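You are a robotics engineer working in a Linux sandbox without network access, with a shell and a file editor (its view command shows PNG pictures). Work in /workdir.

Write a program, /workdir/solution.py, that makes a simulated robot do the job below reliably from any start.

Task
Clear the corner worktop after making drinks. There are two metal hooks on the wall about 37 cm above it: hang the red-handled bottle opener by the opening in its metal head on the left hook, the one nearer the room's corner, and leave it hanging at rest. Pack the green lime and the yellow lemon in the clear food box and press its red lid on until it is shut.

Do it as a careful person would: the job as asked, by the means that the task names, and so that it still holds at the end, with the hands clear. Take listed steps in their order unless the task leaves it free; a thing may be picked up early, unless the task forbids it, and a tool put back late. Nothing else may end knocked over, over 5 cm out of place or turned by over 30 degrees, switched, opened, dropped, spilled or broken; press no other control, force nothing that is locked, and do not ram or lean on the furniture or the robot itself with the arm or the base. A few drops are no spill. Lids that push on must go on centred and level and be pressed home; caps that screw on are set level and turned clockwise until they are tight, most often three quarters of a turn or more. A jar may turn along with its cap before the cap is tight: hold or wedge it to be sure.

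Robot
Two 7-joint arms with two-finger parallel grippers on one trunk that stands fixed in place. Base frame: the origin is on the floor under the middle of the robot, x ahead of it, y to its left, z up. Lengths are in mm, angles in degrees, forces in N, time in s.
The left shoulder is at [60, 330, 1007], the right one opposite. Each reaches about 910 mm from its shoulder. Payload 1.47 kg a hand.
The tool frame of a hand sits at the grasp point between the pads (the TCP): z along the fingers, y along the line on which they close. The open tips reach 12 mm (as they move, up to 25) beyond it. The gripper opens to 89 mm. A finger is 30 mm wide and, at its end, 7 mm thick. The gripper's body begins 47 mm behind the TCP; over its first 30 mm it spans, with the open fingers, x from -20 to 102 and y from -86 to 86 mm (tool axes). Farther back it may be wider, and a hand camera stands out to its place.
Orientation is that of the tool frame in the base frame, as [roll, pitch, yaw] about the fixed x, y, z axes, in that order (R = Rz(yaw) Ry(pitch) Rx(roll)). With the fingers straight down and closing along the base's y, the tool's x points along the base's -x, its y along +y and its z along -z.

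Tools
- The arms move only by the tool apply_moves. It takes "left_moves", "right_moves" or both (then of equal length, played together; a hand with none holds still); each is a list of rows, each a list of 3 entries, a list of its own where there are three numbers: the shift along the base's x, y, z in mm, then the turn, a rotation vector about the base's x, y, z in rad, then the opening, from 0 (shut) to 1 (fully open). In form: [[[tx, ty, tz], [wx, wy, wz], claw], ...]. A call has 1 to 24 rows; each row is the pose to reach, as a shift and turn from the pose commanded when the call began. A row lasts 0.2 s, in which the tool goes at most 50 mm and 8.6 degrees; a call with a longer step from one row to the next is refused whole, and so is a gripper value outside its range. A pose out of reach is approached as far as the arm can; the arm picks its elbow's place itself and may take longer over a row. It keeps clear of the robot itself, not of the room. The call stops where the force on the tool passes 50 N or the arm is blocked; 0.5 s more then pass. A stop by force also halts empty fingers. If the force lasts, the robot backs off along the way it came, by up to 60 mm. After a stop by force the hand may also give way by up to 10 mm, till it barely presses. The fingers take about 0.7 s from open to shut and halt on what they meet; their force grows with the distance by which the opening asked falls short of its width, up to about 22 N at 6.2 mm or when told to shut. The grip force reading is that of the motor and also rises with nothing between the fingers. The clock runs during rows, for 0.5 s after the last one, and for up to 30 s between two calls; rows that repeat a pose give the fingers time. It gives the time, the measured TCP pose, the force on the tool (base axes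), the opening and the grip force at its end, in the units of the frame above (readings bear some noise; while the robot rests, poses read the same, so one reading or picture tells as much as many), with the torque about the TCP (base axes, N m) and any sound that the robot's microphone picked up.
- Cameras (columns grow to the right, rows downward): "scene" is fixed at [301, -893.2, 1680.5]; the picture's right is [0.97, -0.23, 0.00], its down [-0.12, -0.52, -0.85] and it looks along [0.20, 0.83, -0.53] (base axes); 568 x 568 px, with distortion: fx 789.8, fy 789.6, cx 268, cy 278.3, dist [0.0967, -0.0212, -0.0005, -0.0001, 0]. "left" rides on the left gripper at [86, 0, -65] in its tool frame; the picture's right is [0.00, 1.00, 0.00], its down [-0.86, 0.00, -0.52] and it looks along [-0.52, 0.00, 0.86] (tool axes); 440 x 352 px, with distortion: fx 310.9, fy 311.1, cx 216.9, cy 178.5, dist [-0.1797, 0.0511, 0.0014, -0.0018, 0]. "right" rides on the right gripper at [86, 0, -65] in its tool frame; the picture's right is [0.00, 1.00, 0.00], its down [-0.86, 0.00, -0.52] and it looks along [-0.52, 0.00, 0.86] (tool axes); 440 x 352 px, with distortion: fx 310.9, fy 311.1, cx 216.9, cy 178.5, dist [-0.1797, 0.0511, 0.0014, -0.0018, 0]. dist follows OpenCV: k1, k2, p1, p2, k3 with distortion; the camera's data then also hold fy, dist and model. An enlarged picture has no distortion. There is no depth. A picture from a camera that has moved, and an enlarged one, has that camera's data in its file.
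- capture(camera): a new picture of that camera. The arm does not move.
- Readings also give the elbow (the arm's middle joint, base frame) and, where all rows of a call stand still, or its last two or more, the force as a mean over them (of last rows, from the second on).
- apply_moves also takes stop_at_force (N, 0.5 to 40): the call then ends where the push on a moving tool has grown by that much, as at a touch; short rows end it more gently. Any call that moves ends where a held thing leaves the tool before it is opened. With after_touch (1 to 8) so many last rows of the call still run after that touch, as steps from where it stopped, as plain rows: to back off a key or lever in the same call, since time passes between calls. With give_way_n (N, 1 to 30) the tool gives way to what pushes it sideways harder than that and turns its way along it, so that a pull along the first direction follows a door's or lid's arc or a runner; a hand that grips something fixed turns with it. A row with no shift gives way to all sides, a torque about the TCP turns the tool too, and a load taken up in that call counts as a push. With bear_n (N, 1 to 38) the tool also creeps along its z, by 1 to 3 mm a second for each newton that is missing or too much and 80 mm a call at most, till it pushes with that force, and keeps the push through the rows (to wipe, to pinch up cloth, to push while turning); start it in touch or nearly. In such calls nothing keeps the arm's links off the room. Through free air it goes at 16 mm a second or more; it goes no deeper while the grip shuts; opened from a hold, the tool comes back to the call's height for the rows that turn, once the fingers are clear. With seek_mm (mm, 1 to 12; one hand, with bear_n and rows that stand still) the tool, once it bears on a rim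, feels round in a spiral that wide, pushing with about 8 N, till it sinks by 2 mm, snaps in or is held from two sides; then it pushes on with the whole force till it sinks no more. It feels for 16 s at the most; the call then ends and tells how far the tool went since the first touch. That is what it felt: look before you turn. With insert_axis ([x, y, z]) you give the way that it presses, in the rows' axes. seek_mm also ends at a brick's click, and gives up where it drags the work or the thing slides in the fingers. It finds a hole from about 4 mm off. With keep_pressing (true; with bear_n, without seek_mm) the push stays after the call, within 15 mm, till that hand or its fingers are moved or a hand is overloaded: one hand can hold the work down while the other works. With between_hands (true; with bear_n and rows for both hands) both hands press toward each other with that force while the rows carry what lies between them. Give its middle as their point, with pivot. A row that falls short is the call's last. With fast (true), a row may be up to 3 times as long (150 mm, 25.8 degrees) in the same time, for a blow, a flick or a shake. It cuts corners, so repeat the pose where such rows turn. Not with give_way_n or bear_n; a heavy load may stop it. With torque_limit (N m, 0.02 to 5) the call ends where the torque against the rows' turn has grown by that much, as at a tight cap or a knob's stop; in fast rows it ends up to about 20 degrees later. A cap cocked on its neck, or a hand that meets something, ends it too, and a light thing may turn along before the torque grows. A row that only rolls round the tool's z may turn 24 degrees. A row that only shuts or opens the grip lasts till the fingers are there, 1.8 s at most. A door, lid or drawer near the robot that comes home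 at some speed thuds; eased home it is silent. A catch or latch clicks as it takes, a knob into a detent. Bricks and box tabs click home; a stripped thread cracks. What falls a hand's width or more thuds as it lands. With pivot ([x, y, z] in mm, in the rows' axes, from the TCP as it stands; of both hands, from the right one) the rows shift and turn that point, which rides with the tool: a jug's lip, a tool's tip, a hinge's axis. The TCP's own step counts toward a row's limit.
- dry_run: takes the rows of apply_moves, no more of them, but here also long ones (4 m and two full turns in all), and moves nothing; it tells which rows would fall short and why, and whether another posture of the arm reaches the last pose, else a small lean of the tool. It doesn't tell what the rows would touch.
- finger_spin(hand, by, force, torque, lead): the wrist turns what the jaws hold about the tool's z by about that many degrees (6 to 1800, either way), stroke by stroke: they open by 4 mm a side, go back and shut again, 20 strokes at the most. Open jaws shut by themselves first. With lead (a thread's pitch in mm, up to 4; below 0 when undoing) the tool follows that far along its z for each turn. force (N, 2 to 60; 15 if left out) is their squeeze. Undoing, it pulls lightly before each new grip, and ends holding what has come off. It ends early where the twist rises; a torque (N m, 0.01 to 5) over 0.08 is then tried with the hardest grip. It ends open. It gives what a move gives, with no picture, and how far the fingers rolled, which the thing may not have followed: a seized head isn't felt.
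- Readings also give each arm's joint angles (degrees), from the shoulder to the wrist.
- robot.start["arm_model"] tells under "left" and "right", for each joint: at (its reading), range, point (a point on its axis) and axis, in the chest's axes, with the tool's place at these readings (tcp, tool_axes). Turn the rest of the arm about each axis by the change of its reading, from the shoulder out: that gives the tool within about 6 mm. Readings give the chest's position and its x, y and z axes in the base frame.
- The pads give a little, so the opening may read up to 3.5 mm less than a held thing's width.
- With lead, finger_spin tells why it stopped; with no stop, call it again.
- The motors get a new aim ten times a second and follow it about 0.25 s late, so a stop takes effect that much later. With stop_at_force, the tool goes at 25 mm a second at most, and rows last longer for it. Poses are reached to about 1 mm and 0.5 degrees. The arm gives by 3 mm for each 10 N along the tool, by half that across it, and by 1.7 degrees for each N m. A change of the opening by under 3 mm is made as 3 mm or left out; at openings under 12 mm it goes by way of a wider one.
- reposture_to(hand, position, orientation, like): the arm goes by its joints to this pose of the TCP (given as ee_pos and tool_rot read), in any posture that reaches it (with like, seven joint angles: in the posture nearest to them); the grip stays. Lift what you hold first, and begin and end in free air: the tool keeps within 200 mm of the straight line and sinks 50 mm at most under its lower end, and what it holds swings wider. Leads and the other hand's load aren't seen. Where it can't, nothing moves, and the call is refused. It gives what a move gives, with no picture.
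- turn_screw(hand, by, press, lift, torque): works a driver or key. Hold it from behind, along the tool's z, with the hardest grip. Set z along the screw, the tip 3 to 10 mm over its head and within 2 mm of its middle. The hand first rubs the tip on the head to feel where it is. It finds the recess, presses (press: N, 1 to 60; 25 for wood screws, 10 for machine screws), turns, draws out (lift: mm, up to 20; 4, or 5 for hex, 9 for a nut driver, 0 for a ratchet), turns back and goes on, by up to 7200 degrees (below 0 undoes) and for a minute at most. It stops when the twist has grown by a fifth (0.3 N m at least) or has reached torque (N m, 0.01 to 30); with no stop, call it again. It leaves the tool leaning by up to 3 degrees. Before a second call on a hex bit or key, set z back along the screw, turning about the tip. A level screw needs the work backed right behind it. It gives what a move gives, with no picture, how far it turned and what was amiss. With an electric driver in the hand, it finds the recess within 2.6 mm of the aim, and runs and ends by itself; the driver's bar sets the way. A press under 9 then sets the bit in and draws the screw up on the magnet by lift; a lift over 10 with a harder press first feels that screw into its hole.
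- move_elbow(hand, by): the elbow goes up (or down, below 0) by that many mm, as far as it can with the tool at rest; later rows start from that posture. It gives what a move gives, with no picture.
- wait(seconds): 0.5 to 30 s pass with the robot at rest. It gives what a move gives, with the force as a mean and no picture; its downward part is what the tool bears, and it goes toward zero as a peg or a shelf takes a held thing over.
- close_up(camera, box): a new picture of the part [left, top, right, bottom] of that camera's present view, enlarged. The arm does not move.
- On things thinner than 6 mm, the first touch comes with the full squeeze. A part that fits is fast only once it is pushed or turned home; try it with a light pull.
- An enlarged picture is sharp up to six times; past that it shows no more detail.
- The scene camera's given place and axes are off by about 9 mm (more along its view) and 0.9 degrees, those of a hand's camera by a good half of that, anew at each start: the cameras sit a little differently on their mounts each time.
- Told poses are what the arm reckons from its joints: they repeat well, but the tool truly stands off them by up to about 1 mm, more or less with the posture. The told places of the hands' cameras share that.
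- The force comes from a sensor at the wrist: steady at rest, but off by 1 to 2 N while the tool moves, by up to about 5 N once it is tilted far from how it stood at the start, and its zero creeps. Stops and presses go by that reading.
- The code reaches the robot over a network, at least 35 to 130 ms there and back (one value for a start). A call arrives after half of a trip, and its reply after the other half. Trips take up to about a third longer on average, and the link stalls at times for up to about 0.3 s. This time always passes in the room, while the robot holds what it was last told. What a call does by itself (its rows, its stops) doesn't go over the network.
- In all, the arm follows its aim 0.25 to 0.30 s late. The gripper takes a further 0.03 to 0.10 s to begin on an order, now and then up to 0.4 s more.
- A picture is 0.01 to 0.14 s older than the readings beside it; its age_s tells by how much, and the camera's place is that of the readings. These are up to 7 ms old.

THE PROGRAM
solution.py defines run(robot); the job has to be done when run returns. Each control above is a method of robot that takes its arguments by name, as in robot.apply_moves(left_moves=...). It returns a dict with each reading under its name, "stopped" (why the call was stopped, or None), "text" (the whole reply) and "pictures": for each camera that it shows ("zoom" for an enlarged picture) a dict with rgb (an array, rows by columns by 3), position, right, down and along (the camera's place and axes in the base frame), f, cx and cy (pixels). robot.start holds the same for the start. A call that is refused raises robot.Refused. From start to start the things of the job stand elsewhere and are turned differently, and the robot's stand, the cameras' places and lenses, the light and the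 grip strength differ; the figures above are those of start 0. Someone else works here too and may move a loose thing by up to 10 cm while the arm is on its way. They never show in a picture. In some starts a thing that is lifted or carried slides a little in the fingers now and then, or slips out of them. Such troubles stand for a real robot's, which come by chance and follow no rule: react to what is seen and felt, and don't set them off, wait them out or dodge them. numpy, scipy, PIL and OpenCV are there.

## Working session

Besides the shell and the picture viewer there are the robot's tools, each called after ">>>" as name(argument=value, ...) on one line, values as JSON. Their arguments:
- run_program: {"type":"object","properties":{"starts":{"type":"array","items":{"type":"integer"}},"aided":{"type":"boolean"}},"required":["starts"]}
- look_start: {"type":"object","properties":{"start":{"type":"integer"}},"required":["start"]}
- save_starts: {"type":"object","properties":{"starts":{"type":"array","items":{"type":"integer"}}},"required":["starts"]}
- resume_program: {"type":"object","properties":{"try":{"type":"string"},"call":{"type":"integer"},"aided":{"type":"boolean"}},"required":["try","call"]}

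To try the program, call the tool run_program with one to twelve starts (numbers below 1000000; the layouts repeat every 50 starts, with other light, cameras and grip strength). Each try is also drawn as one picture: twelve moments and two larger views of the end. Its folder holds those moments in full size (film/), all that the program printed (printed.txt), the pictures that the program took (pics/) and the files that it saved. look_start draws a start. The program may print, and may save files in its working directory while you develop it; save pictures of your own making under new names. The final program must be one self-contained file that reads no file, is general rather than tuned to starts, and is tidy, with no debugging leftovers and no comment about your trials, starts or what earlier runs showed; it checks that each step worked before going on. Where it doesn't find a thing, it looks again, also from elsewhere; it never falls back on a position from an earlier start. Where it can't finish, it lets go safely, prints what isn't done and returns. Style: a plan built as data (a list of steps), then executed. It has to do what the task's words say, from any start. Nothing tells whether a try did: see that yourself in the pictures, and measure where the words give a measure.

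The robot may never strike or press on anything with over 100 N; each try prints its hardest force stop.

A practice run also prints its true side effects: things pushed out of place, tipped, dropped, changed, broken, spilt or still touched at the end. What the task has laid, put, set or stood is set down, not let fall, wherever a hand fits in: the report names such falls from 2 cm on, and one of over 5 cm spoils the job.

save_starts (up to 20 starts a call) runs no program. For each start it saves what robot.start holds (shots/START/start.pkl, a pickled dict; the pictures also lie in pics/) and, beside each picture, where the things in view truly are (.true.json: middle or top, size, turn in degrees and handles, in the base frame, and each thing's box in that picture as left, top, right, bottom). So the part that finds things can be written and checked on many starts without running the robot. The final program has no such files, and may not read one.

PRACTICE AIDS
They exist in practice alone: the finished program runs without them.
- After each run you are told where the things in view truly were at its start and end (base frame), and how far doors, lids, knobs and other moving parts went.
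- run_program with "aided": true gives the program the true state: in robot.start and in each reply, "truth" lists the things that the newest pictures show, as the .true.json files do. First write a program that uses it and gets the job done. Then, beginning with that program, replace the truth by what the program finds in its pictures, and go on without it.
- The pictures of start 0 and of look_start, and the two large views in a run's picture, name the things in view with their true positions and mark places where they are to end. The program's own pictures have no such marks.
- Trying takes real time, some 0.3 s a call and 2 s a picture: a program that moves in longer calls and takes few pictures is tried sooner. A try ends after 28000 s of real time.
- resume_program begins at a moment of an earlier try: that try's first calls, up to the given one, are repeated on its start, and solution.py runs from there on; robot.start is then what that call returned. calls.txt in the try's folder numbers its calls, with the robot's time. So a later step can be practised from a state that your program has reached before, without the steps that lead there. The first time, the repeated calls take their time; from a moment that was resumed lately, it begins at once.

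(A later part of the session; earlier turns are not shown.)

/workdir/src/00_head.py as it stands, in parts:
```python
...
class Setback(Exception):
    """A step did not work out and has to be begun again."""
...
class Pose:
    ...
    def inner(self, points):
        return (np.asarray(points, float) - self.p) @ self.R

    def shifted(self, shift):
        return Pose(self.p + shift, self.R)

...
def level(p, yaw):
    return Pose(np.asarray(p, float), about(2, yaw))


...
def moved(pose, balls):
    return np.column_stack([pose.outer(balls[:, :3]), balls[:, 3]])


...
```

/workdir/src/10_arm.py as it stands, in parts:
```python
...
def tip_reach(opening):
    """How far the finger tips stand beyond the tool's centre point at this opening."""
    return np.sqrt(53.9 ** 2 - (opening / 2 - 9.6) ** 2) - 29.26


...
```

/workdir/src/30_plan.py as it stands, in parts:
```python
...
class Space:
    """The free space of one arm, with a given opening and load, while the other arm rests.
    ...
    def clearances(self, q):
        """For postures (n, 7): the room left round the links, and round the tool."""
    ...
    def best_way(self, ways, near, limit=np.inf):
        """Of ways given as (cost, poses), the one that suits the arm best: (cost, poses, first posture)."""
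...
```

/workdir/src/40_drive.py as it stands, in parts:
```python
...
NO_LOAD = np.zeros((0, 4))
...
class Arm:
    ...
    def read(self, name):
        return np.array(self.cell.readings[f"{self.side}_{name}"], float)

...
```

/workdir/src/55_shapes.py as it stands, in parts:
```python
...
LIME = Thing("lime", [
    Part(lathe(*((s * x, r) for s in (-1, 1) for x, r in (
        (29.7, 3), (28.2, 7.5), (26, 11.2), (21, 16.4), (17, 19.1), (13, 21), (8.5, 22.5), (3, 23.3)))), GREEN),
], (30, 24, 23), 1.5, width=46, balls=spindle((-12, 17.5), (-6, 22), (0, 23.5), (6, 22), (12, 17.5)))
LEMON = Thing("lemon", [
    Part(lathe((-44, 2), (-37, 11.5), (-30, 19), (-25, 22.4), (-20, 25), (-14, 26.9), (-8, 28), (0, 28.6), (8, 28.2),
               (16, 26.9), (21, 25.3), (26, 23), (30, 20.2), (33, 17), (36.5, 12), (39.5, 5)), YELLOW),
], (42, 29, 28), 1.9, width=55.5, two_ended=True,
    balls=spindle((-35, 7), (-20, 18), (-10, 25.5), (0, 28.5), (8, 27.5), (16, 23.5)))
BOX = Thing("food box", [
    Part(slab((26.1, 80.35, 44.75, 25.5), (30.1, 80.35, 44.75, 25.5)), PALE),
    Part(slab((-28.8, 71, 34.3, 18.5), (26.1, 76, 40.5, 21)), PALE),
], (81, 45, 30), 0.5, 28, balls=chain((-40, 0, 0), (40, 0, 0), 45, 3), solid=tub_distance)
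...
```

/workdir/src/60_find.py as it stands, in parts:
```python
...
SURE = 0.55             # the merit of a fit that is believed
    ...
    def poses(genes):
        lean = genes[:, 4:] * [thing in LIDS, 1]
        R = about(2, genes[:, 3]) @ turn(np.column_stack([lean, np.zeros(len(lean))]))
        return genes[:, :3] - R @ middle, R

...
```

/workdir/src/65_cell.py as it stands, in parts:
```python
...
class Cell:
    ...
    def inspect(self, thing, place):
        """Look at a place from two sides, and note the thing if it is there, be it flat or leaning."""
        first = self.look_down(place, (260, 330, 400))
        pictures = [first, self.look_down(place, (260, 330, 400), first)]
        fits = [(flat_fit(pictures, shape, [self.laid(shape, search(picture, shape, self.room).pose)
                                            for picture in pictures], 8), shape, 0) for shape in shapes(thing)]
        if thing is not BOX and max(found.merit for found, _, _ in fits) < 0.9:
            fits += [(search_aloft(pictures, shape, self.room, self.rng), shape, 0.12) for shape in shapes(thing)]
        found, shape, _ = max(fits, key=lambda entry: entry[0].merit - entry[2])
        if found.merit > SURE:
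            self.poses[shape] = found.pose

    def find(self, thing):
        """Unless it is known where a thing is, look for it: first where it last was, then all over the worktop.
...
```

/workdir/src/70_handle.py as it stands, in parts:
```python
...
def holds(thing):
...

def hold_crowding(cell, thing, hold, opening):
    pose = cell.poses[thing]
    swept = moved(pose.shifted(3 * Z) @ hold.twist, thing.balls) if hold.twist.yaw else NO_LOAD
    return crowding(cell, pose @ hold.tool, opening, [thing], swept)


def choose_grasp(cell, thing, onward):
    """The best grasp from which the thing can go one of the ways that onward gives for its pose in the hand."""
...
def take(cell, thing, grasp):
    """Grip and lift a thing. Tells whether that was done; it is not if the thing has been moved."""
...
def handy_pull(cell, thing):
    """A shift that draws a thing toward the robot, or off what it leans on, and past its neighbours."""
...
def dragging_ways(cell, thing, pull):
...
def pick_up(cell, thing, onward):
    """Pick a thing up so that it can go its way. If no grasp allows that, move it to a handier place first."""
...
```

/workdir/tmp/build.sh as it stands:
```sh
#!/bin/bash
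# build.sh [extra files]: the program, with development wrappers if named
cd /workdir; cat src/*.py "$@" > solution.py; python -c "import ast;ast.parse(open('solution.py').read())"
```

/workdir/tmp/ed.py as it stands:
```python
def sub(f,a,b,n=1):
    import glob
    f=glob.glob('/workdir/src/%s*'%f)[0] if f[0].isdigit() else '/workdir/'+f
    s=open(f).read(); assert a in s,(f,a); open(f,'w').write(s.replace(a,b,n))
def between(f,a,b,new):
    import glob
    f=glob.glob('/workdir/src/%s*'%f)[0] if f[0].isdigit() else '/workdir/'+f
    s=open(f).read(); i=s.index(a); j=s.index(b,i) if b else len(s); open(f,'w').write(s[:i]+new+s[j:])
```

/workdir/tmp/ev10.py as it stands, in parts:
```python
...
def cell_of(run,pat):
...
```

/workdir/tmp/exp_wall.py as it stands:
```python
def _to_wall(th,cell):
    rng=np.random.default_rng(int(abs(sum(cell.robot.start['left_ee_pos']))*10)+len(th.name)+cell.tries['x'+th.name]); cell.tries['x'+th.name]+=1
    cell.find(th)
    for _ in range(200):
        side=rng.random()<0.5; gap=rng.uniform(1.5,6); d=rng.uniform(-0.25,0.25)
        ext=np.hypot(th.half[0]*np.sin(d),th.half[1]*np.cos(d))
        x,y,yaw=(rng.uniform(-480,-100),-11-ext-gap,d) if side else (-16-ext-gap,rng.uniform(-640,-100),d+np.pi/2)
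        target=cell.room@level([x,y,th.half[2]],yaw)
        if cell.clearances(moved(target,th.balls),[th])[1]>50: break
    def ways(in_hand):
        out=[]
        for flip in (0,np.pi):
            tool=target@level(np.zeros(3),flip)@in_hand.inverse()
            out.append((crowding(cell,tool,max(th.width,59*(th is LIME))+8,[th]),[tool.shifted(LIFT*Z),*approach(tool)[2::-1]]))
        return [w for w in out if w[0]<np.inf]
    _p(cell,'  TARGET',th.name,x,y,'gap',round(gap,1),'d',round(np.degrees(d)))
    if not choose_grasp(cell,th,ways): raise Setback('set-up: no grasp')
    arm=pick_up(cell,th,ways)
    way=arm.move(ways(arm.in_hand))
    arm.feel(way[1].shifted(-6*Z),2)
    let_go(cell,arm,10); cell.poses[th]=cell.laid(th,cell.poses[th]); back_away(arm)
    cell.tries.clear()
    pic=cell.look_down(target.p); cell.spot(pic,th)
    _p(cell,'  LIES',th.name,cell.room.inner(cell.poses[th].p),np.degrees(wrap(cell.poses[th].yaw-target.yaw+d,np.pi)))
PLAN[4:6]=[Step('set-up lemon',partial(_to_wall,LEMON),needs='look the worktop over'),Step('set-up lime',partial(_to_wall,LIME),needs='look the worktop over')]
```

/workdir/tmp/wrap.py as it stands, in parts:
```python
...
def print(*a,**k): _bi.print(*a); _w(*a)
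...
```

View /workdir/runs/054_start2/film.png

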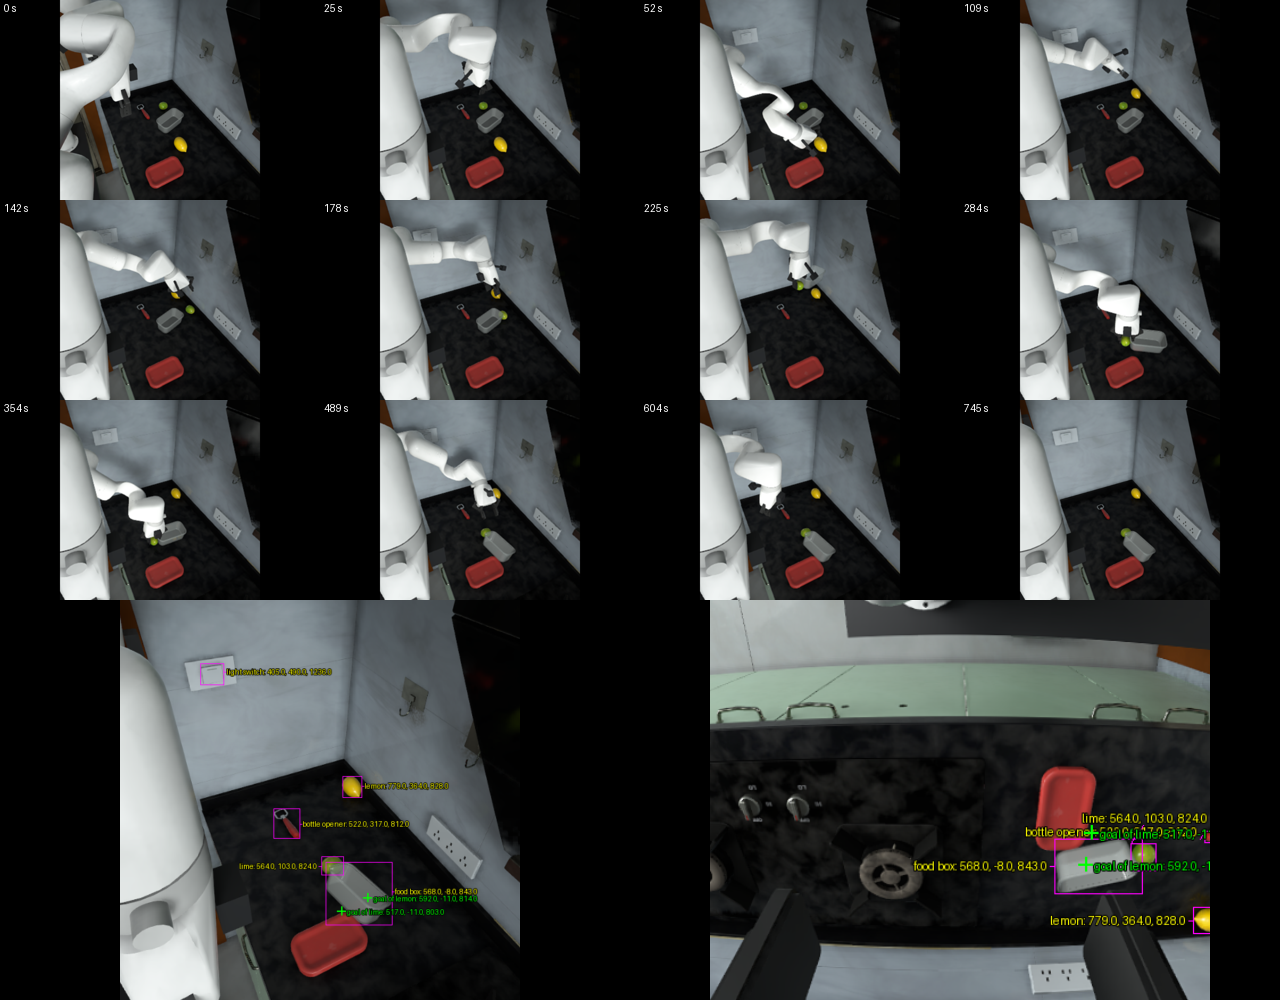

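```bash
cd /workdir/tmp; for s in 243 12 15 17 21 27 41; do echo "== $s"; W=150 ./d 054_start$s "STEP set-up lemon" | grep "STEP pack\|LIES\|grasp l[ie]m\|let go l[ie]m\|Setback\|DRAG\|SET DOWN\|feel\|! " | awk '/STEP pack the lime/{on=1} on||/LIES/' | grep -v STEP | head -12; done
```

```text
== 243
  84.4 LIES lemon [-58.4 -336.5 28. ] -8.531512644297075
 125.9 LIES lime [-280. -36.8 23. ] 0.20346995300546597
 125.9 grasp lime ('left', [0.32, 0.42, -0.85], 'k0', 'o79') 4.4s
 167.3 feel left 2.2 [0.1 -0.3 2.2] [557.9 250.6 860.2] [-0.2 -0.6 -0.2]
 168.7 let go lime True w 44.1->50.1 [563.5 251.2 832.1] in box [-33.4 -3.1 2.2] [-0.7 -0.6 0.1]
 179.9 grasp lemon ('left', [0.49, -0.08, -0.87], 'k0', 'o78') 2.2s
 219.6 let go lemon True w 53.7->60.0 [558.6 307.1 841.8] in box [22. 0.4 12. ] [-0.3 0.4 0.5]
 249.2 feel left 5.0 [-0.2 -0.5 5. ] [570.6 -41.3 843.1] [-0.4 0.4 0.3]
 268.6 feel left 5.9 [1.8 -0.1 5.7] [517.7 297.5 899.2] [-0.8 0.5 0.8]
 282.8 feel left 5.6 [-0.2 -0.6 5.6] [512.8 296.8 890.6] [-0.8 0.2 0.2]
 305.8 feel left 6.5 [0.3 0.2 6.5] [556.2 284.7 889.7] [-0.9 -0.2 0.5]
 308.9 ! apply_moves None snap
== 12
 100.5 LIES lemon [-311. -45.9 28. ] -13.926126866407978
 189.8 LIES lime [-43.1 -558.1 23. ] -19.56616918005556
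 189.8 grasp lime ('right', [0.49, 0.09, -0.87], 'k0', 'o79') 0.8s
 231.1 let go lime True w 50.4->56.4 [444.6 80.5 830.1] in box [-28.5 -3. 1. ] [0.2 -0.2 0. ]
 240.7 grasp lemon ('left', [-0.01, 0.64, -0.77], 'k0', 'o78') 0.4s
 298.7 let go lemon True w 52.0->58.0 [509.2 82.8 842.3] in box [34.1 -0.5 12.9] [-0.2 -0.1 -0.2]
Setback: the lemon is nowhere to be seen.
 462.8 grasp lemon ('left', [0.2, 0.02, -0.98], 'k0', 'o66') 0.4s
 483.2 feel left 3.1 [-0.1 -0.9 2.9] [503.8 83. 849.1] [0.2 -1.2 1.5]
 506.1 let go lemon True w 52.8->59.6 [510. 84.1 842.5] in box [27.8 0.4 12.5] [0.4 0. 0.2]
 547.4 feel left 5.0 [-0.2 0.3 5. ] [519.9 -168.5 842.8] [-0.3 0.2 0.1]
 564.8 feel left 5.9 [-0.3 1.4 5.7] [495.8 41.6 899.3] [0.1 0.1 0.4]
== 15
  83.1 LIES lemon [-48.4 -192. 28. ] 0.6459136887336028
 162.7 LIES lime [-334.5 -118.1 23.1] -26.66728378724076
 162.7 grasp lime ('left', [0.11, 0.23, -0.97], 'k0', 'o68') 1.5s
 201.5 let go lime True w 45.2->50.8 [537. 13.2 829.8] in box [-31.7 -3.1 -0.4] [0.2 -0.2 -0.1]
 206.9 grasp lemon ('left', [0.63, -0.13, -0.77], 'k0', 'o78') 0.6s
 249.9 let go lemon True w 51.2->56.8 [481.2 35.7 842.1] in box [27.3 -0.2 12.7] [0.3 0. -0.2]
 277.1 feel left 5.6 [-0. -0.3 5.6] [521.2 -170.1 842.4] [-0.2 0. 0.5]
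 293.4 feel left 6.0 [-0.3 -0.6 5.9] [499.9 -23.4 890.7] [0.4 0.3 0.4]
 316.1 feel left 6.0 [0.5 0. 6. ] [505.6 22.4 889.2] [0.3 0. 0.4]
 322.1 ! apply_moves None snap
== 17
  86.2 LIES lemon [-74.8 -298.1 28. ] -7.309236377614927
 172.1 LIES lime [-477.4 -35.8 23. ] 9.467549853764664
 172.1 grasp lime ('left', [-0.39, 0.36, -0.85], 'k0', 'o79') 1.9s
 233.8 let go lime True w 51.5->57.3 [399.8 26.7 829.7] in box [-31.3 -3.2 0.2] [0.7 0. 0.5]
 245.4 grasp lemon ('left', [0.5, -0.06, -0.87], 'k0', 'o78') 1.2s
 283.5 let go lemon True w 54.1->60.2 [430. 76.2 842.5] in box [25.8 -0.2 12.4] [0.6 -0.2 0.8]
 307.4 feel left 5.1 [0. 0.3 5.1] [520.5 -90.4 843.6] [0.8 0. 1.2]
 320.0 feel left 1.7 [1.5 -0.7 0. ] [390. 87.8 905.7] [1.6 -0.7 0.6]
 323.7 feel left 6.0 [-0.3 -0.2 6. ] [384.2 90.9 891. ] [0.9 -0.1 1.1]
 343.8 feel left 6.7 [0.3 -0.5 6.7] [412.2 56. 889.9] [0.8 -0.1 1.4]
 349.8 ! apply_moves None snap
== 21
  89.7 LIES lemon [-358.4 -45.6 28. ] 19.038191008315405
 164.6 LIES lime [-83. -259.4 23.1] 11.725584297973041
 164.6 grasp lime ('left', [0.25, 0.05, -0.97], 'k0', 'o68') 2.0s
 205.8 let go lime True w 43.9->50.4 [436.3 103.3 831. ] in box [32.8 -2.8 0.7] [-0.1 -0.3 -0.3]
 210.7 grasp lemon ('left', [-0.21, 0.61, -0.77], 'k0', 'o78') 0.8s
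 248.6 let go lemon True w 51.1->57.1 [393.9 58.8 842.6] in box [-26.8 -0.8 12.4] [-0.1 0.1 -0.2]
 275.6 feel left 5.4 [-0. 0.3 5.4] [519.2 -170.4 844. ] [-0.2 0.1 0.3]
 295.2 feel left 5.8 [0. 0. 5.8] [370.9 102.2 892. ] [-0.2 -0.3 0.1]
 315.0 feel left 7.3 [0.1 0.2 7.3] [411.8 81.6 890.5] [-0.1 0.1 0.2]
 321.0 ! apply_moves None snap
== 27
  78.1 LIES lemon [-48.5 -273.2 27.9] -10.119798802467022
 149.7 LIES lime [-343.2 -36.4 23. ] 6.091025192304196
 149.7 grasp lime ('left', [-0.36, 0.39, -0.85], 'k0', 'o79') 2.6s
 191.2 let go lime True w 47.2->53.2 [583.6 77.5 829.7] in box [-31.9 -2.9 0.3] [0. 0.3 0.3]
 197.7 grasp lemon ('left', [0.63, -0.11, -0.77], 'k0', 'o78') 0.3s
 230.2 let go lemon True w 52.8->59.2 [561.6 132.7 840.4] in box [28.4 -0.8 11.8] [-0.3 0.3 0.6]
 254.5 feel left 5.4 [-0.1 0.2 5.4] [520. -119.4 842.7] [0.1 -0.2 0.4]
 272.1 feel left 5.9 [-0.2 -0.5 5.8] [533.9 78.8 890.6] [0. -0.2 0.1]
 295.4 feel left 6.2 [0.4 -0.6 6.1] [569.1 104.6 889.3] [-0.4 0.2 0.4]
 301.4 ! apply_moves None snap
== 41
  87.6 LIES lemon [-191.3 -45. 28.1] 7.132094563601846
 166.0 LIES lime [-314.6 -36.3 23. ] -8.861066397632513
 166.0 grasp lime ('left', [0.38, 0.37, -0.85], 'k0', 'o79') 1.1s
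 212.2 let go lime True w 47.5->53.6 [519. 7.7 830.7] in box [31.2 -2.8 1.2] [-0.4 0.3 0.3]
 217.6 grasp lemon ('left', [-0.15, 0.63, -0.77], 'k0', 'o78') 0.4s
 258.8 let go lemon True w 51.1->57.2 [459.5 10.8 841.2] in box [-28.2 -3. 11.5] [0.3 0.1 0.4]
 283.4 feel left 5.4 [-0.8 -0.5 5.3] [519.6 -170.3 842.6] [0.4 0.5 1.3]
 302.1 feel left 5.8 [0.6 -0.7 5.7] [496.7 -34. 890.5] [0. 0.5 1.6]
 325.6 feel left 6.1 [-0.1 0.5 6.1] [488. 10.6 889.3] [0.4 0.6 1. ]
 331.6 ! apply_moves None snap
```

```bash
cd /workdir/tmp; W=150 ./d 054_start12 "STEP set-up lemon" | head -50; sed -n 1,119p ../src/55_shapes.py | grep -n -A12 "^class Thing\|^def tub_distance"
```

```text
  36.6 STEP set-up lemon (real 33s, call 23)
  36.6 TARGET lemon -312.2091677730475 -45.55880099350547 gap 5.2 d -9
  36.6 grasp lemon ('left', [0.08, -0.64, -0.77], 'k0', 'o78') 6.6s
  36.6 grasp lemon ('left', [0.08, -0.64, -0.77], 'k0', 'o78') 4.4s
  52.5 #4 lemon seen 0.91/1.00 [690.8 -53.5 828.3] moved 3 err [-2.2 0.5 0.3] 6°
  56.9 #5 lemon seen 0.84/1.00 [691.1 -52.8 828.4] moved 1 err [-1.9 1.2 0.4] 8°
  75.3 travel left True shunned 0 9s [65. 17. -61. 120. -31. 53. -164.]
  83.8 feel left 6.3 [0.1 -0.2 6.3] [562. 390.6 845.6] [0.1 -0.7 0.5]
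  85.3 let go lemon True w 51.6->61.6 [564.2 404.9 828.3] in box [100.1 317.7 -2. ] [0.3 -0.5 0.2]
 100.5 #6 lemon seen 0.71/1.00 [565.4 404.7 828. ] moved 1 err [4.4 -2.3 0. ] 2°
 100.5 LIES lemon [-311. -45.9 28. ] -13.926126866407978
 100.5 STEP set-up lime (real 103s, call 56)
 100.5 TARGET lime -45.76894080651323 -556.9018229687507 gap 5.8 d -3
 100.5 grasp lime ('right', [0.5, -0.0, -0.87], 'k0', 'o82') 42.4s
 100.5 grasp lime ('right', [0.5, -0.0, -0.87], 'k0', 'o82') 40.9s
 151.5 #7 bottle opener seen 0.87/1.00 [714.5 244.3 809.2] moved 8 err [-3.5 0.3 -2.8] -2°
 151.5 #7 lime seen 0.93/1.00 [530.7 197. 822.6] moved 4 err [-3.3 -1. -0.4] 15°
 155.9 #8 lime seen 0.88/1.00 [529.2 196.5 822.6] moved 2 err [-4.8 -1.5 -0.4] 36°
 177.1 feel left 35.7 [-0.1 0.2 35.7] [821.5 -103.4 871.2] [-0.6 0. -0.5]
 178.6 let go lime True w 50.4->60.4 [829.4 -106.6 852.7] in box [346.5 -203.1 22.3] [-0.1 0.1 -0.1]
 189.8 #9 lime seen 0.89/1.00 [832.1 -108.1 823. ] moved 3 err [0.1 1.9 -1. ] -5°
 189.8 LIES lime [-43.1 -558.1 23. ] -19.56616918005556
 189.8 STEP pack the lime (real 255s, call 87)
 189.8 grasp lime ('right', [0.49, 0.09, -0.87], 'k0', 'o79') 0.8s
 200.9 #10 lime seen 0.95/1.00 [831.7 -109.7 823.2] moved 2 err [-0.3 0.3 -0.8] -5°
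 205.1 #11 lime seen 0.96/1.00 [830.9 -110.1 822.7] moved 1 err [-1.1 -0.1 -1.3] -7°
 219.3 #12 in hand 0.92 [-0.4 0.3 16.1] [-66.8 -134.4 16.3] w 50.4 err [-1.4 2. -0.8] -6°
 219.3 #12 food box seen 1.00/0.60 [472.8 82.6 829.7] moved 3 err [-1.2 0.6 -0.3] -0°
 221.4 #13 in hand 0.91 [-0.6 0.2 16.3] [-58.7 -136. 12.9] w 50.4 err [-0.4 2.9 -1.7] -11°
 221.4 #13 food box seen 0.91/0.76 [473. 84.1 829. ] moved 2 err [-1. 2.1 -1. ] -1°
 231.1 let go lime True w 50.4->56.4 [444.6 80.5 830.1] in box [-28.5 -3. 1. ] [0.2 -0.2 0. ]
 240.7 #14 food box seen 1.00/1.00 [473.5 82.8 830. ] moved 0 err [-0.5 0.8 -0. ] -0°
 240.7 #14 lime seen 0.97/1.00 [445.6 91.3 827. ] moved 11 err [-1.4 0.3 -1. ] -10°
 240.7 STEP pack the lemon (real 310s, call 112)
 240.7 grasp lemon ('left', [-0.01, 0.64, -0.77], 'k0', 'o78') 0.4s
 264.4 #15 lemon seen 0.67/1.00 [566.4 405.5 827.8] moved 3 err [5.4 -1.5 -0.2] 6°
 268.8 #16 lemon seen 0.80/1.00 [562.8 407.3 827.7] moved 4 err [1.8 0.3 -0.3] 2°
 284.1 #17 in hand 0.75 [-1.4 0.8 25.1] [140.1 -4.6 -10.9] w 52.0 err [2.1 0.7 -3.1] 8°
 284.1 #17 food box seen 1.00/0.47 [475.9 81.6 830. ] moved 3 err [1.9 -0.4 0. ] 0°
 284.1 #17 lime seen 0.95/0.42 [447.8 89.5 827. ] moved 1 err [0.8 -1.5 -1. ] -6°
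 286.1 #18 in hand 0.67 [-1.8 0.6 25.8] [140.2 -3.8 -10.8] w 52.0 err [1.7 0.4 -4.4] 7°
 286.1 #18 food box seen 0.91/0.65 [475.1 82.2 829.4] moved 1 err [1.1 0.2 -0.6] -0°
 286.1 #18 lime seen 0.92/1.00 [447.3 89.8 826.9] moved 1 err [0.3 -1.2 -1.1] -4°
 298.7 let go lemon True w 52.0->58.0 [509.2 82.8 842.3] in box [34.1 -0.5 12.9] [-0.2 -0.1 -0.2]
 303.6 #19 food box seen 1.00/1.00 [480.6 82.7 830.9] moved 6 err [1.6 -0.3 0.9] -0°
 303.6 #19 food box seen 1.00/1.00 [480.6 82.7 830.9] moved 0 err [1.6 -0.3 0.9] -0°
 306.3 #20 bottle opener seen 0.85/0.63 [720.6 245. 809.5] moved 6 err [2.6 1. -2.5] -1°
 311.2 #22 inspect lemon 0.60 None
 320.9 #25 inspect lemon 0.61 None
 339.6 #28 inspect lemon 0.60 None
79:def tub_distance(points):
80-    """Distance to the walls and the floor of the food box, from inside or outside."""
81-    x, y, z = np.moveaxis(np.abs(points), -1, 0)
82-    corner = np.stack([x - 55, y - 19.2], axis=-1)
83-    outward = np.linalg.norm(np.maximum(corner, 0), axis=-1) + np.minimum(corner.max(axis=-1), 0)
84-    height = points[..., 2]
85-    inner = np.interp(height, (-27, 30), (16.5, 20.2))
86-    wall = np.maximum(inner - outward, outward - inner - 5)
87-    return np.where(height > 30, np.hypot(np.maximum(wall, 0), z - 30), wall)
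88-
89-
90-@dataclass(eq=False)
91:class Thing:
92-    """Something to be found: its shape about its middle, with x along its length."""
93-    name: str
94-    parts: list
95-    half: tuple             # half its length, width and height
96-    roughness: float        # how far its outline may differ from the model's
97-    rim_height: float = 0   # where, above its middle, its outline is widest
98-    width: float = 0        # how wide it is where it is gripped
99-    two_ended: bool = False
100-    tilt: float = 0         # by how much its front end is raised when it lies
101-    balls: np.ndarray = None
102-    solid: Callable = None  # the distance to it, where the balls are too coarse
103-
```

```bash
cd /workdir/tmp; export OMP_NUM_THREADS=1; W=150 ./d 054_start12 "STEP set-up lemon" | sed -n 51,80p; python lg.py 054_start12 18,19,20,21,22,24 3 1 0.7 True; sed -n 84,186p ../src/60_find.py
```

```text
 343.8 #29 lid seen 0.99/0.63 [513.9 -129.3 814. ] moved 5 err [4.9 0.7 1. ] -0°
 349.8 #31 inspect lemon 0.59 None
 356.8 #32 bottle opener seen 0.92/1.00 [718.8 243.3 809.1] moved 4 err [0.8 -0.7 -2.9] -1°
 360.5 #33 bottle opener seen 0.82/0.58 [719.6 247.5 809.5] moved 4 err [1.6 3.5 -2.5] -0°
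 369.0 #34 bottle opener seen 0.99/0.97 [723.6 245.6 809.3] moved 4 err [5.6 1.6 -2.7] -1°
 385.0 #36 inspect lemon 0.60 None
 392.2 #37 lid seen 0.99/0.77 [508.3 -130.9 814.2] moved 6 err [-0.7 -0.9 1.2] -0°
Setback: the lemon is nowhere to be seen.
 396.8 #38 bottle opener seen 0.84/0.67 [717.9 245.2 809.2] moved 6 err [-0.1 1.2 -2.8] -1°
 396.8 #38 food box seen 1.00/1.00 [479.7 83.2 830.3] moved 0 err [0.7 0.2 0.3] -0°
 396.8 #38 lime seen 0.84/1.00 [445.9 91.6 827.1] moved 1 err [-0.1 -0.4 -0.9] -6°
 399.6 #39 bottle opener seen 0.85/0.76 [718.5 249.5 809.5] moved 4 err [0.5 5.5 -2.5] -1°
 409.9 #41 inspect lemon 0.62 None
 415.1 #42 bottle opener seen 0.91/1.00 [718.5 243.1 809.3] moved 6 err [0.5 -0.9 -2.7] -1°
 423.2 #44 inspect lemon 0.58 None
 437.2 #47 inspect lemon 0.58 None
 441.4 #48 bottle opener seen 0.85/0.59 [722.6 245.3 809.5] moved 5 err [4.6 1.3 -2.5] -1°
 462.8 #50 inspect lemon 0.65 (array([506.4, 84.8, 835.8]), 'tilt 24', 'err [0.4 2.8 2.8] 9°')
 462.8 grasp lemon ('left', [0.2, 0.02, -0.98], 'k0', 'o66') 0.4s
 471.6 #51 lemon seen 0.72/1.00 [506.6 84.4 832.9] moved 3 err [0.6 2.4 -0.1] 10°
 475.9 #52 lemon seen 0.75/1.00 [506.2 85.9 830.3] moved 3 err [0.2 3.9 -2.7] 11°
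 483.2 feel left 3.1 [-0.1 -0.9 2.9] [503.8 83. 849.1] [0.2 -1.2 1.5]
 494.4 #53 in hand 0.76 [-1.1 0.1 15.8] [13.1 150.4 -17.7] w 52.8 err [2.4 -3.4 -2. ] 9°
 494.4 #53 food box seen 1.00/0.47 [482. 81. 829.2] moved 2 err [1. -1. -0.8] 0°
 494.4 #53 lime seen 0.94/0.36 [446. 87.7 827. ] moved 1 err [1. -1.3 -1. ] -7°
 496.5 #54 in hand 0.62 [-1.5 0.2 16.5] [13.6 150.7 -17.6] w 52.8 err [3.1 -3.6 -1.7] 10°
 496.5 #54 food box seen 0.92/0.69 [482.3 81.7 830.1] moved 1 err [1.3 -0.3 0.1] 0°
 496.5 #54 lime seen 0.94/1.00 [446.5 87.6 826.8] moved 1 err [1.5 -1.4 -1.2] -3°
 506.1 let go lemon True w 52.8->59.6 [510. 84.1 842.5] in box [27.8 0.4 12.5] [0.4 0. 0.2]
 511.1 #55 food box seen 1.00/1.00 [483.2 81.6 830.7] moved 0 err [1.2 -0.4 0.7] -0°
@cache
def stencil(thing, yaw):
    """A filter that answers with the contrast between a band inside the thing's outline and one outside it."""
    size = int((thing.half[0] + 30) / MAP_STEP)
    corners = (thing.parts[0].cloud @ about(2, yaw).T)[:, 1::-1] / MAP_STEP + size
    inside = cv2.fillConvexPoly(np.zeros((2 * size + 1,) * 2), cv2.convexHull(np.int32(16 * corners)), 1, shift=4) > 0
    inner = inside & ~ndimage.binary_erosion(inside, iterations=4)
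    outer = ndimage.binary_dilation(inside, iterations=4) & ~inside
    return np.float32(inner / inner.sum() - outer / outer.sum())


def patches(picture, thing, plane, area, yaws, count):
    """Poses on a plane where the picture shows patches of the thing's size and colour, the best first."""
    plane = plane @ Pose(thing.rim_height * Z)
    grid, colours, seen = plane_view(picture, plane, area, MAP_STEP)
    if seen.sum() < 100:
        return []
    tint = thing.parts[0].look.tint(colours)
    tint = np.float32(np.clip(tint - np.percentile(tint[seen], 35), 0, 1) * seen)
    scores = np.array([cv2.filter2D(tint, -1, stencil(thing, yaw), borderType=cv2.BORDER_CONSTANT) for yaw in yaws])
    found = []
    while len(found) < count and scores.max() > 0.15:
        k, i, j = np.unravel_index(scores.argmax(), scores.shape)
        found.append(plane @ level(grid[i, j] - thing.rim_height * Z, yaws[k]))
        alike = np.abs(wrap(yaws - yaws[k], np.pi)) < 0.6
        scores[alike[:, None, None] & (np.linalg.norm(grid - grid[i, j], axis=-1) < thing.half[1])] = 0
    return found


def either_way(thing, pose):
    """The pose, and if the thing's ends differ, the one in which its main part lies the other way round."""
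    middle = Pose(thing.parts[0].cloud[:, 0].mean() * X)
    return [pose @ middle @ level(np.zeros(3), yaw) @ middle.inverse() for yaw in (0, np.pi)[:1 + thing.two_ended]]


def best_fit(pictures, thing, guesses, spread, reach):
    fits = [fit(pictures, thing.parts, guess, spread, reach, thing.roughness) for guess in guesses]
    return max(fits, key=lambda found: found.merit, default=Fit(Pose(np.zeros(3))))


def flat_fit(pictures, thing, guesses, reach):
    """The best fit of a thing that lies flat. The opener may be rolled on its round handle, which is not noted."""
    guesses = [thing.lying(pose) for guess in guesses for pose in either_way(thing, guess)]
    found = best_fit(pictures, thing, guesses, (20, 20, 0.7, 0.3 * (thing is OPENER), 0, 0.4), reach)
    return Fit(thing.lying(found.pose), found.support, found.seen)


def search(picture, thing, room):
    """The best fit of a thing that lies flat anywhere on the worktop."""
    guesses = patches(picture, thing, room @ Pose(thing.half[2] * Z), WORKTOP_AREA, np.arange(18) * np.pi / 18, 3)
    return flat_fit([picture], thing, guesses, 15)


def tint_at(picture, thing, points):
    """How much of the thing's colour the picture shows at some points; a little where it does not show them."""
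    uv = picture.pixels(points)
    return np.where(picture.shows(uv), thing.parts[0].look.tint(picture.colours(uv)), 0.3)


def coloured_places(pictures, thing, room):
    """Points over the worktop at which all the pictures show the thing's colour."""
    (x0, y0), (x1, y1) = WORKTOP_AREA
    points = room.outer(np.mgrid[x0:x1:6, y0:y1:6, 10:95:10].reshape(3, -1, 9).transpose(1, 2, 0))
    return points[np.min([tint_at(picture, thing, points) for picture in pictures], axis=0) > 0.7]


def search_aloft(pictures, thing, room, rng):
    """The best fit of a thing that may lean or lie on another: random poses are bred till they cover its colour."""
    places = coloured_places(pictures, thing, room)
    if not len(places):
        return Fit(room)
    cloud = thing.parts[0].cloud
    middle, rays = cloud[:, 0].mean() * X, np.array([heading(angle) for angle in np.arange(16) * np.pi / 8])
    ends = (cloud - middle)[((cloud - middle) @ (rays / np.ptp(cloud, axis=0)).T).argmax(axis=0)] * [1, 1, 0]
    probes = middle + np.vstack([ends - 5 * rays, 0.4 * ends[::2], ends + 7 * rays])
    signs = np.repeat([1 / 24, -1 / 16], [24, 16])

    def poses(genes):
        lean = genes[:, 4:] * [thing in LIDS, 1]
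        R = about(2, genes[:, 3]) @ turn(np.column_stack([lean, np.zeros(len(lean))]))
        return genes[:, :3] - R @ middle, R

    spread = np.array([12, 12, 8, 0.25, 0.25, 0.25])
    genes = np.column_stack([rng.choice(places, 12000), rng.uniform(0, np.pi, 12000), rng.normal(0, 0.45, (12000, 2))])
    families = np.arange(12000) % 6
    for shrink in (1, 0.7, 0.5, 0.3, 0.2):
        p, R = poses(genes)
        points = p[:, None] + probes @ R.transpose(0, 2, 1)
        score = sum(tint_at(picture, thing, points) @ signs for picture in pictures)
        score -= 0.02 * np.maximum(WORKTOP_HEIGHT - points[:, :16, 2].min(axis=1), 0)
        best = np.array([np.argsort(np.where(families == k, -score, np.inf))[:12] for k in range(6)])
        p, R, parents = p[best[:, 0]], R[best[:, 0]], np.repeat(best.ravel(), 40)
        genes, families = genes[parents] + shrink * spread * rng.normal(size=(len(parents), 6)), families[parents]
    guesses = [pose for guess in map(Pose, p, R) for pose in either_way(thing, guess)]
    return best_fit(pictures, thing, guesses, LOOSE, 10)


def find_hooks(picture, room):
    """The hooks' plates from the corner outward, with their z axes out of the wall and their y axes up."""
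    wall = room @ Pose(BACK_WALL * X, np.column_stack([-Y, Z, -X]))
    fits = [fit([picture], PLATE.parts, guess, ON_WALL, 12, PLATE.roughness)
            for guess in patches(picture, PLATE, wall, HOOK_AREA, np.zeros(1), 12)]
    return sorted((f.pose for f in fits if f.merit > SURE), key=lambda pose: wall.inner(pose.p)[0])
```

View /workdir/tmp/m1.png

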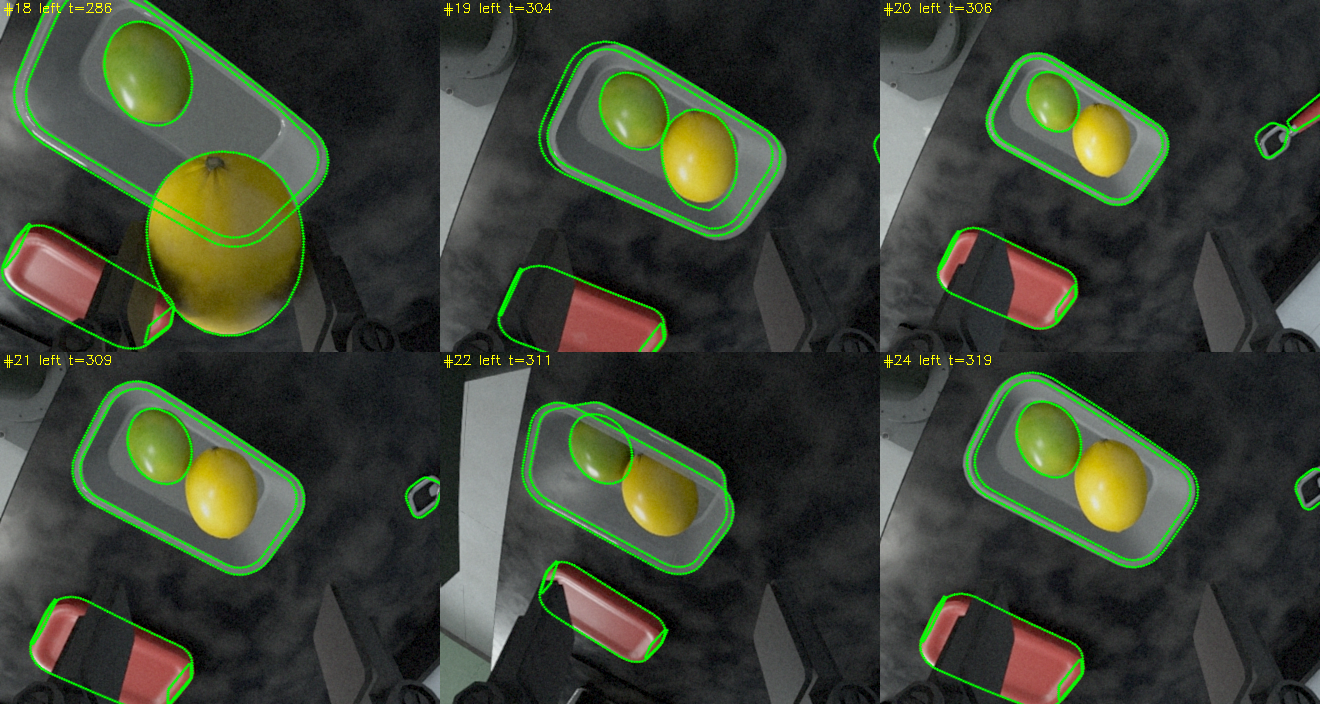

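```bash
cd /workdir/tmp; export OMP_NUM_THREADS=1; python - <<'E'
from ed import *
sub('65','''        found, shape, _ = max(fits, key=lambda entry: entry[0].merit - entry[2])
        if found.merit > SURE:
            self.poses[shape] = found.pose
''','''        if sure := [entry for entry in fits if entry[0].merit > SURE]:
            found, shape, _ = max(sure, key=lambda entry: entry[0].merit - entry[2])
            self.poses[shape] = found.pose
''')
sub('70','''def hold_crowding(cell, thing, hold, opening):
    pose = cell.poses[thing]
''','''def hold_crowding(cell, thing, hold, opening):
    """The same for a hold, which is ruled out if the fingers would catch anything else with the thing."""
    pose = cell.poses[thing]
    between = np.mgrid[-12:13:12, -opening / 2:opening / 2:2, -17:0:14].reshape(3, -1).T + tip_reach(opening) * Z
    if cell.clearances(moved(pose @ hold.tool, np.insert(between, 3, 1, axis=1)), [thing])[1] < -1:
        return np.inf
''')
E
sed -n 100,145p ../src/55_shapes.py; python ev10.py lemon 120 20 0 | grep NONE;  python ev10.py lime 120 20 0 | grep NONE
```

```text
    tilt: float = 0         # by how much its front end is raised when it lies
    balls: np.ndarray = None
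    solid: Callable = None  # the distance to it, where the balls are too coarse

    def __repr__(self):
        return self.name

    def distance(self, points):
        return self.solid(points) if self.solid else ball_distance(self.balls, points)

    def lying(self, pose):
        return Pose(pose.p, about(2, pose.yaw) @ about(1, -self.tilt))


OPENER = Thing("bottle opener", [
    Part(lathe((-69.5, 5.7), (-61, 10.1), (-41, 11.5), (-10, 9.8), (18, 7.9)), RED),
    Part(np.vstack([slab((-1, 17.4, 20.5, 11), (1, 17.4, 20.5, 11)) + 52.4 * X, lathe((28, 4))]), STEEL),
], (70, 20, 9.3), 1.2, width=21.5, two_ended=True, tilt=-0.052,
    balls=np.vstack([chain((-59, 0, 0), (13, 0, 0), 11, 7), chain((42, -10, 0), (60, -10, 0), 10, 2),
                     chain((42, 10, 0), (60, 10, 0), 10, 2)]))
LIME = Thing("lime", [
    Part(lathe(*((s * x, r) for s in (-1, 1) for x, r in (
        (29.7, 3), (28.2, 7.5), (26, 11.2), (21, 16.4), (17, 19.1), (13, 21), (8.5, 22.5), (3, 23.3)))), GREEN),
], (30, 24, 23), 1.5, width=46, balls=spindle((-12, 17.5), (-6, 22), (0, 23.5), (6, 22), (12, 17.5)))
LEMON = Thing("lemon", [
    Part(lathe((-44, 2), (-37, 11.5), (-30, 19), (-25, 22.4), (-20, 25), (-14, 26.9), (-8, 28), (0, 28.6), (8, 28.2),
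               (16, 26.9), (21, 25.3), (26, 23), (30, 20.2), (33, 17), (36.5, 12), (39.5, 5)), YELLOW),
], (42, 29, 28), 1.9, width=55.5, two_ended=True,
    balls=spindle((-35, 7), (-20, 18), (-10, 25.5), (0, 28.5), (8, 27.5), (16, 23.5)))
BOX = Thing("food box", [
    Part(slab((26.1, 80.35, 44.75, 25.5), (30.1, 80.35, 44.75, 25.5)), PALE),
    Part(slab((-28.8, 71, 34.3, 18.5), (26.1, 76, 40.5, 21)), PALE),
], (81, 45, 30), 0.5, 28, balls=chain((-40, 0, 0), (40, 0, 0), 45, 3), solid=tub_distance)
LID = Thing("lid", [
    Part(slab((-8.9, 83.9, 48.4, 29.3), (6.2, 83.9, 48.4, 29.3), (8, 82.7, 47.2, 28.1), (8.8, 79.8, 44.3, 25.2)), RED),
    *(Part(slab((-18.1, 1.2, 24.6, 0.5), (2.5, 1.2, 24.6, 0.5)) + x * X, RED) for x in (-83.2, 83.2)),     # its tabs
], (85, 49, 13.5), 0.9, width=12, two_ended=True, tilt=0.058,
    balls=np.vstack([chain((-68, y, 0), (68, y, 0), 10, 5) for y in (-39, 39)]
                    + [chain((x, -20, z), (x, 20, z), 10, 2) for x, z in ((-76, 0), (76, -8))]),
    solid=partial(box_distance, low=(-84, -48.5, -9), high=(84, 48.5, 9)))
UPTURNED = Thing("upturned lid", [Part(part.cloud * [1, -1, -1], RED) for part in LID.parts],
                 (85, 49, 8.8), 0.9, width=4, balls=LID.balls * [1, -1, -1, 1], solid=LID.solid)
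PLATE = Thing("hook", [Part(slab((0, 43.45, 25.8, 0.1), (0.6, 43.45, 25.8, 0.1)), DARK)], (43, 26, 0), 0.4)
THINGS = (BOX, LID, OPENER, LIME, LEMON)
FRUIT = (LIME, LEMON)
LIDS = (LID, UPTURNED)
start189 side xy -83 -62 gap 9 d 78: NONE
start138 back xy -50 -444 gap 3 d 19: NONE
start189 side xy -83 -50 gap 9 d 78: NONE
```

```bash
cd /workdir/tmp; export OMP_NUM_THREADS=1; python - <<'E'
from ed import *
sub('70','''np.insert(between, 3, 1, axis=1)), [thing])[1] < -1:''','''np.insert(between, 3, 0, axis=1)), [thing])[1] < 0:''')
E
cat > ev11.py <<'E'
from ev10 import *
for run,th,x,y,yaw in (('052_start138',LIME,-50,-444,109),('052_start189',LIME,-83,-50,78),('052_start189',LEMON,-83,-62,78)):
    run=glob.glob('/workdir/runs/0[45]*_'+run[4:])[-1].split('/')[-1]
    c=cell_of(run,'pack the '+th.name); c.poses[th]=c.room@level([x,y,th.half[2]],np.radians(yaw))
    o=sorted(((min(hold_crowding(c,th,h,h.width+s) for s in (22,15,10))+h.cost,k) for k,h in enumerate(holds(th))))
    print(run,th,c.poses[th].p,len(o),sum(a<np.inf for a,_ in o),[round(a,1) for a,_ in o[:5]], 'loose',c.clearances(moved(c.poses[th],th.balls),[th])[1].round(), choose_grasp(c,th,partial(setting_ways,c,th)) is not None)
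    ways=dragging_ways(c,th,handy_pull(c,th)); print('  drag',[Space(a,0,NO_LOAD).best_way(ways,a.q)[0] for a in c.ready])
E
python ev11.py
```

```text
049_start138 lime [877.    6.3 823. ] 336 23 [4.6, np.float64(5.2), np.float64(5.2), np.float64(5.2), 5.3] loose 151.0 True
  drag [inf, inf]
052_start189 lime [ 985.8 -278.6  823. ] 336 10 [1.8, 2.5, np.float64(2.7), 3.4, np.float64(3.4)] loose 299.0 False
  drag [inf, inf]
052_start189 lemon [ 977.2 -287.1  828. ] 74 8 [1.8, np.float64(1.8), 2.5, 2.7, np.float64(2.7)] loose 281.0 False
  drag [inf, inf]
```

```bash
cd /workdir/tmp; python - <<'E'
s=open('exp_wall.py').read()
i=s.index("    for _ in range(200):"); j=s.index("    def ways(in_hand)")
s=s[:i]+'''    cell.find(BOX); box=cell.poses[BOX]
    for _ in range(400):
        gap=rng.uniform(1,6); d=rng.uniform(-0.5,0.5); sg=rng.choice([-1,1])
        ext=np.hypot(th.half[0]*np.sin(d),th.half[1]*np.cos(d))
        x,y,yaw=(rng.uniform(-45,45),sg*(45+ext+gap),d) if rng.random()<0.65 else (sg*(81+ext+gap),rng.uniform(-15,15),d+np.pi/2)
        target=box@level([x,y,th.half[2]-30],yaw)
        w,l=cell.clearances(moved(target.shifted(60*Z),th.balls),[th,BOX])[0],cell.clearances(moved(target,th.balls),[th,BOX])[1]
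        if l>40 and w>40 and cell.room.inner(target.p)[0]>-440: break
'''+s[j:]
s=s.replace("cell.room.inner(cell.poses[th].p),np.degrees","box.inner(cell.poses[th].p),np.degrees")
s=s.replace("    if not choose_grasp(cell,th,ways): raise Setback('set-up: no grasp')\n    arm=pick_up(cell,th,ways)\n","    g=choose_grasp(cell,th,ways)\n    if not g or not take(cell,th,g): raise Setback('set-up: no grasp')\n    arm=g.arm\n")
open('exp_box.py','w').write(s)
E
./build.sh tmp/wrap.py tmp/exp_box.py
```

```text
(no output)
```

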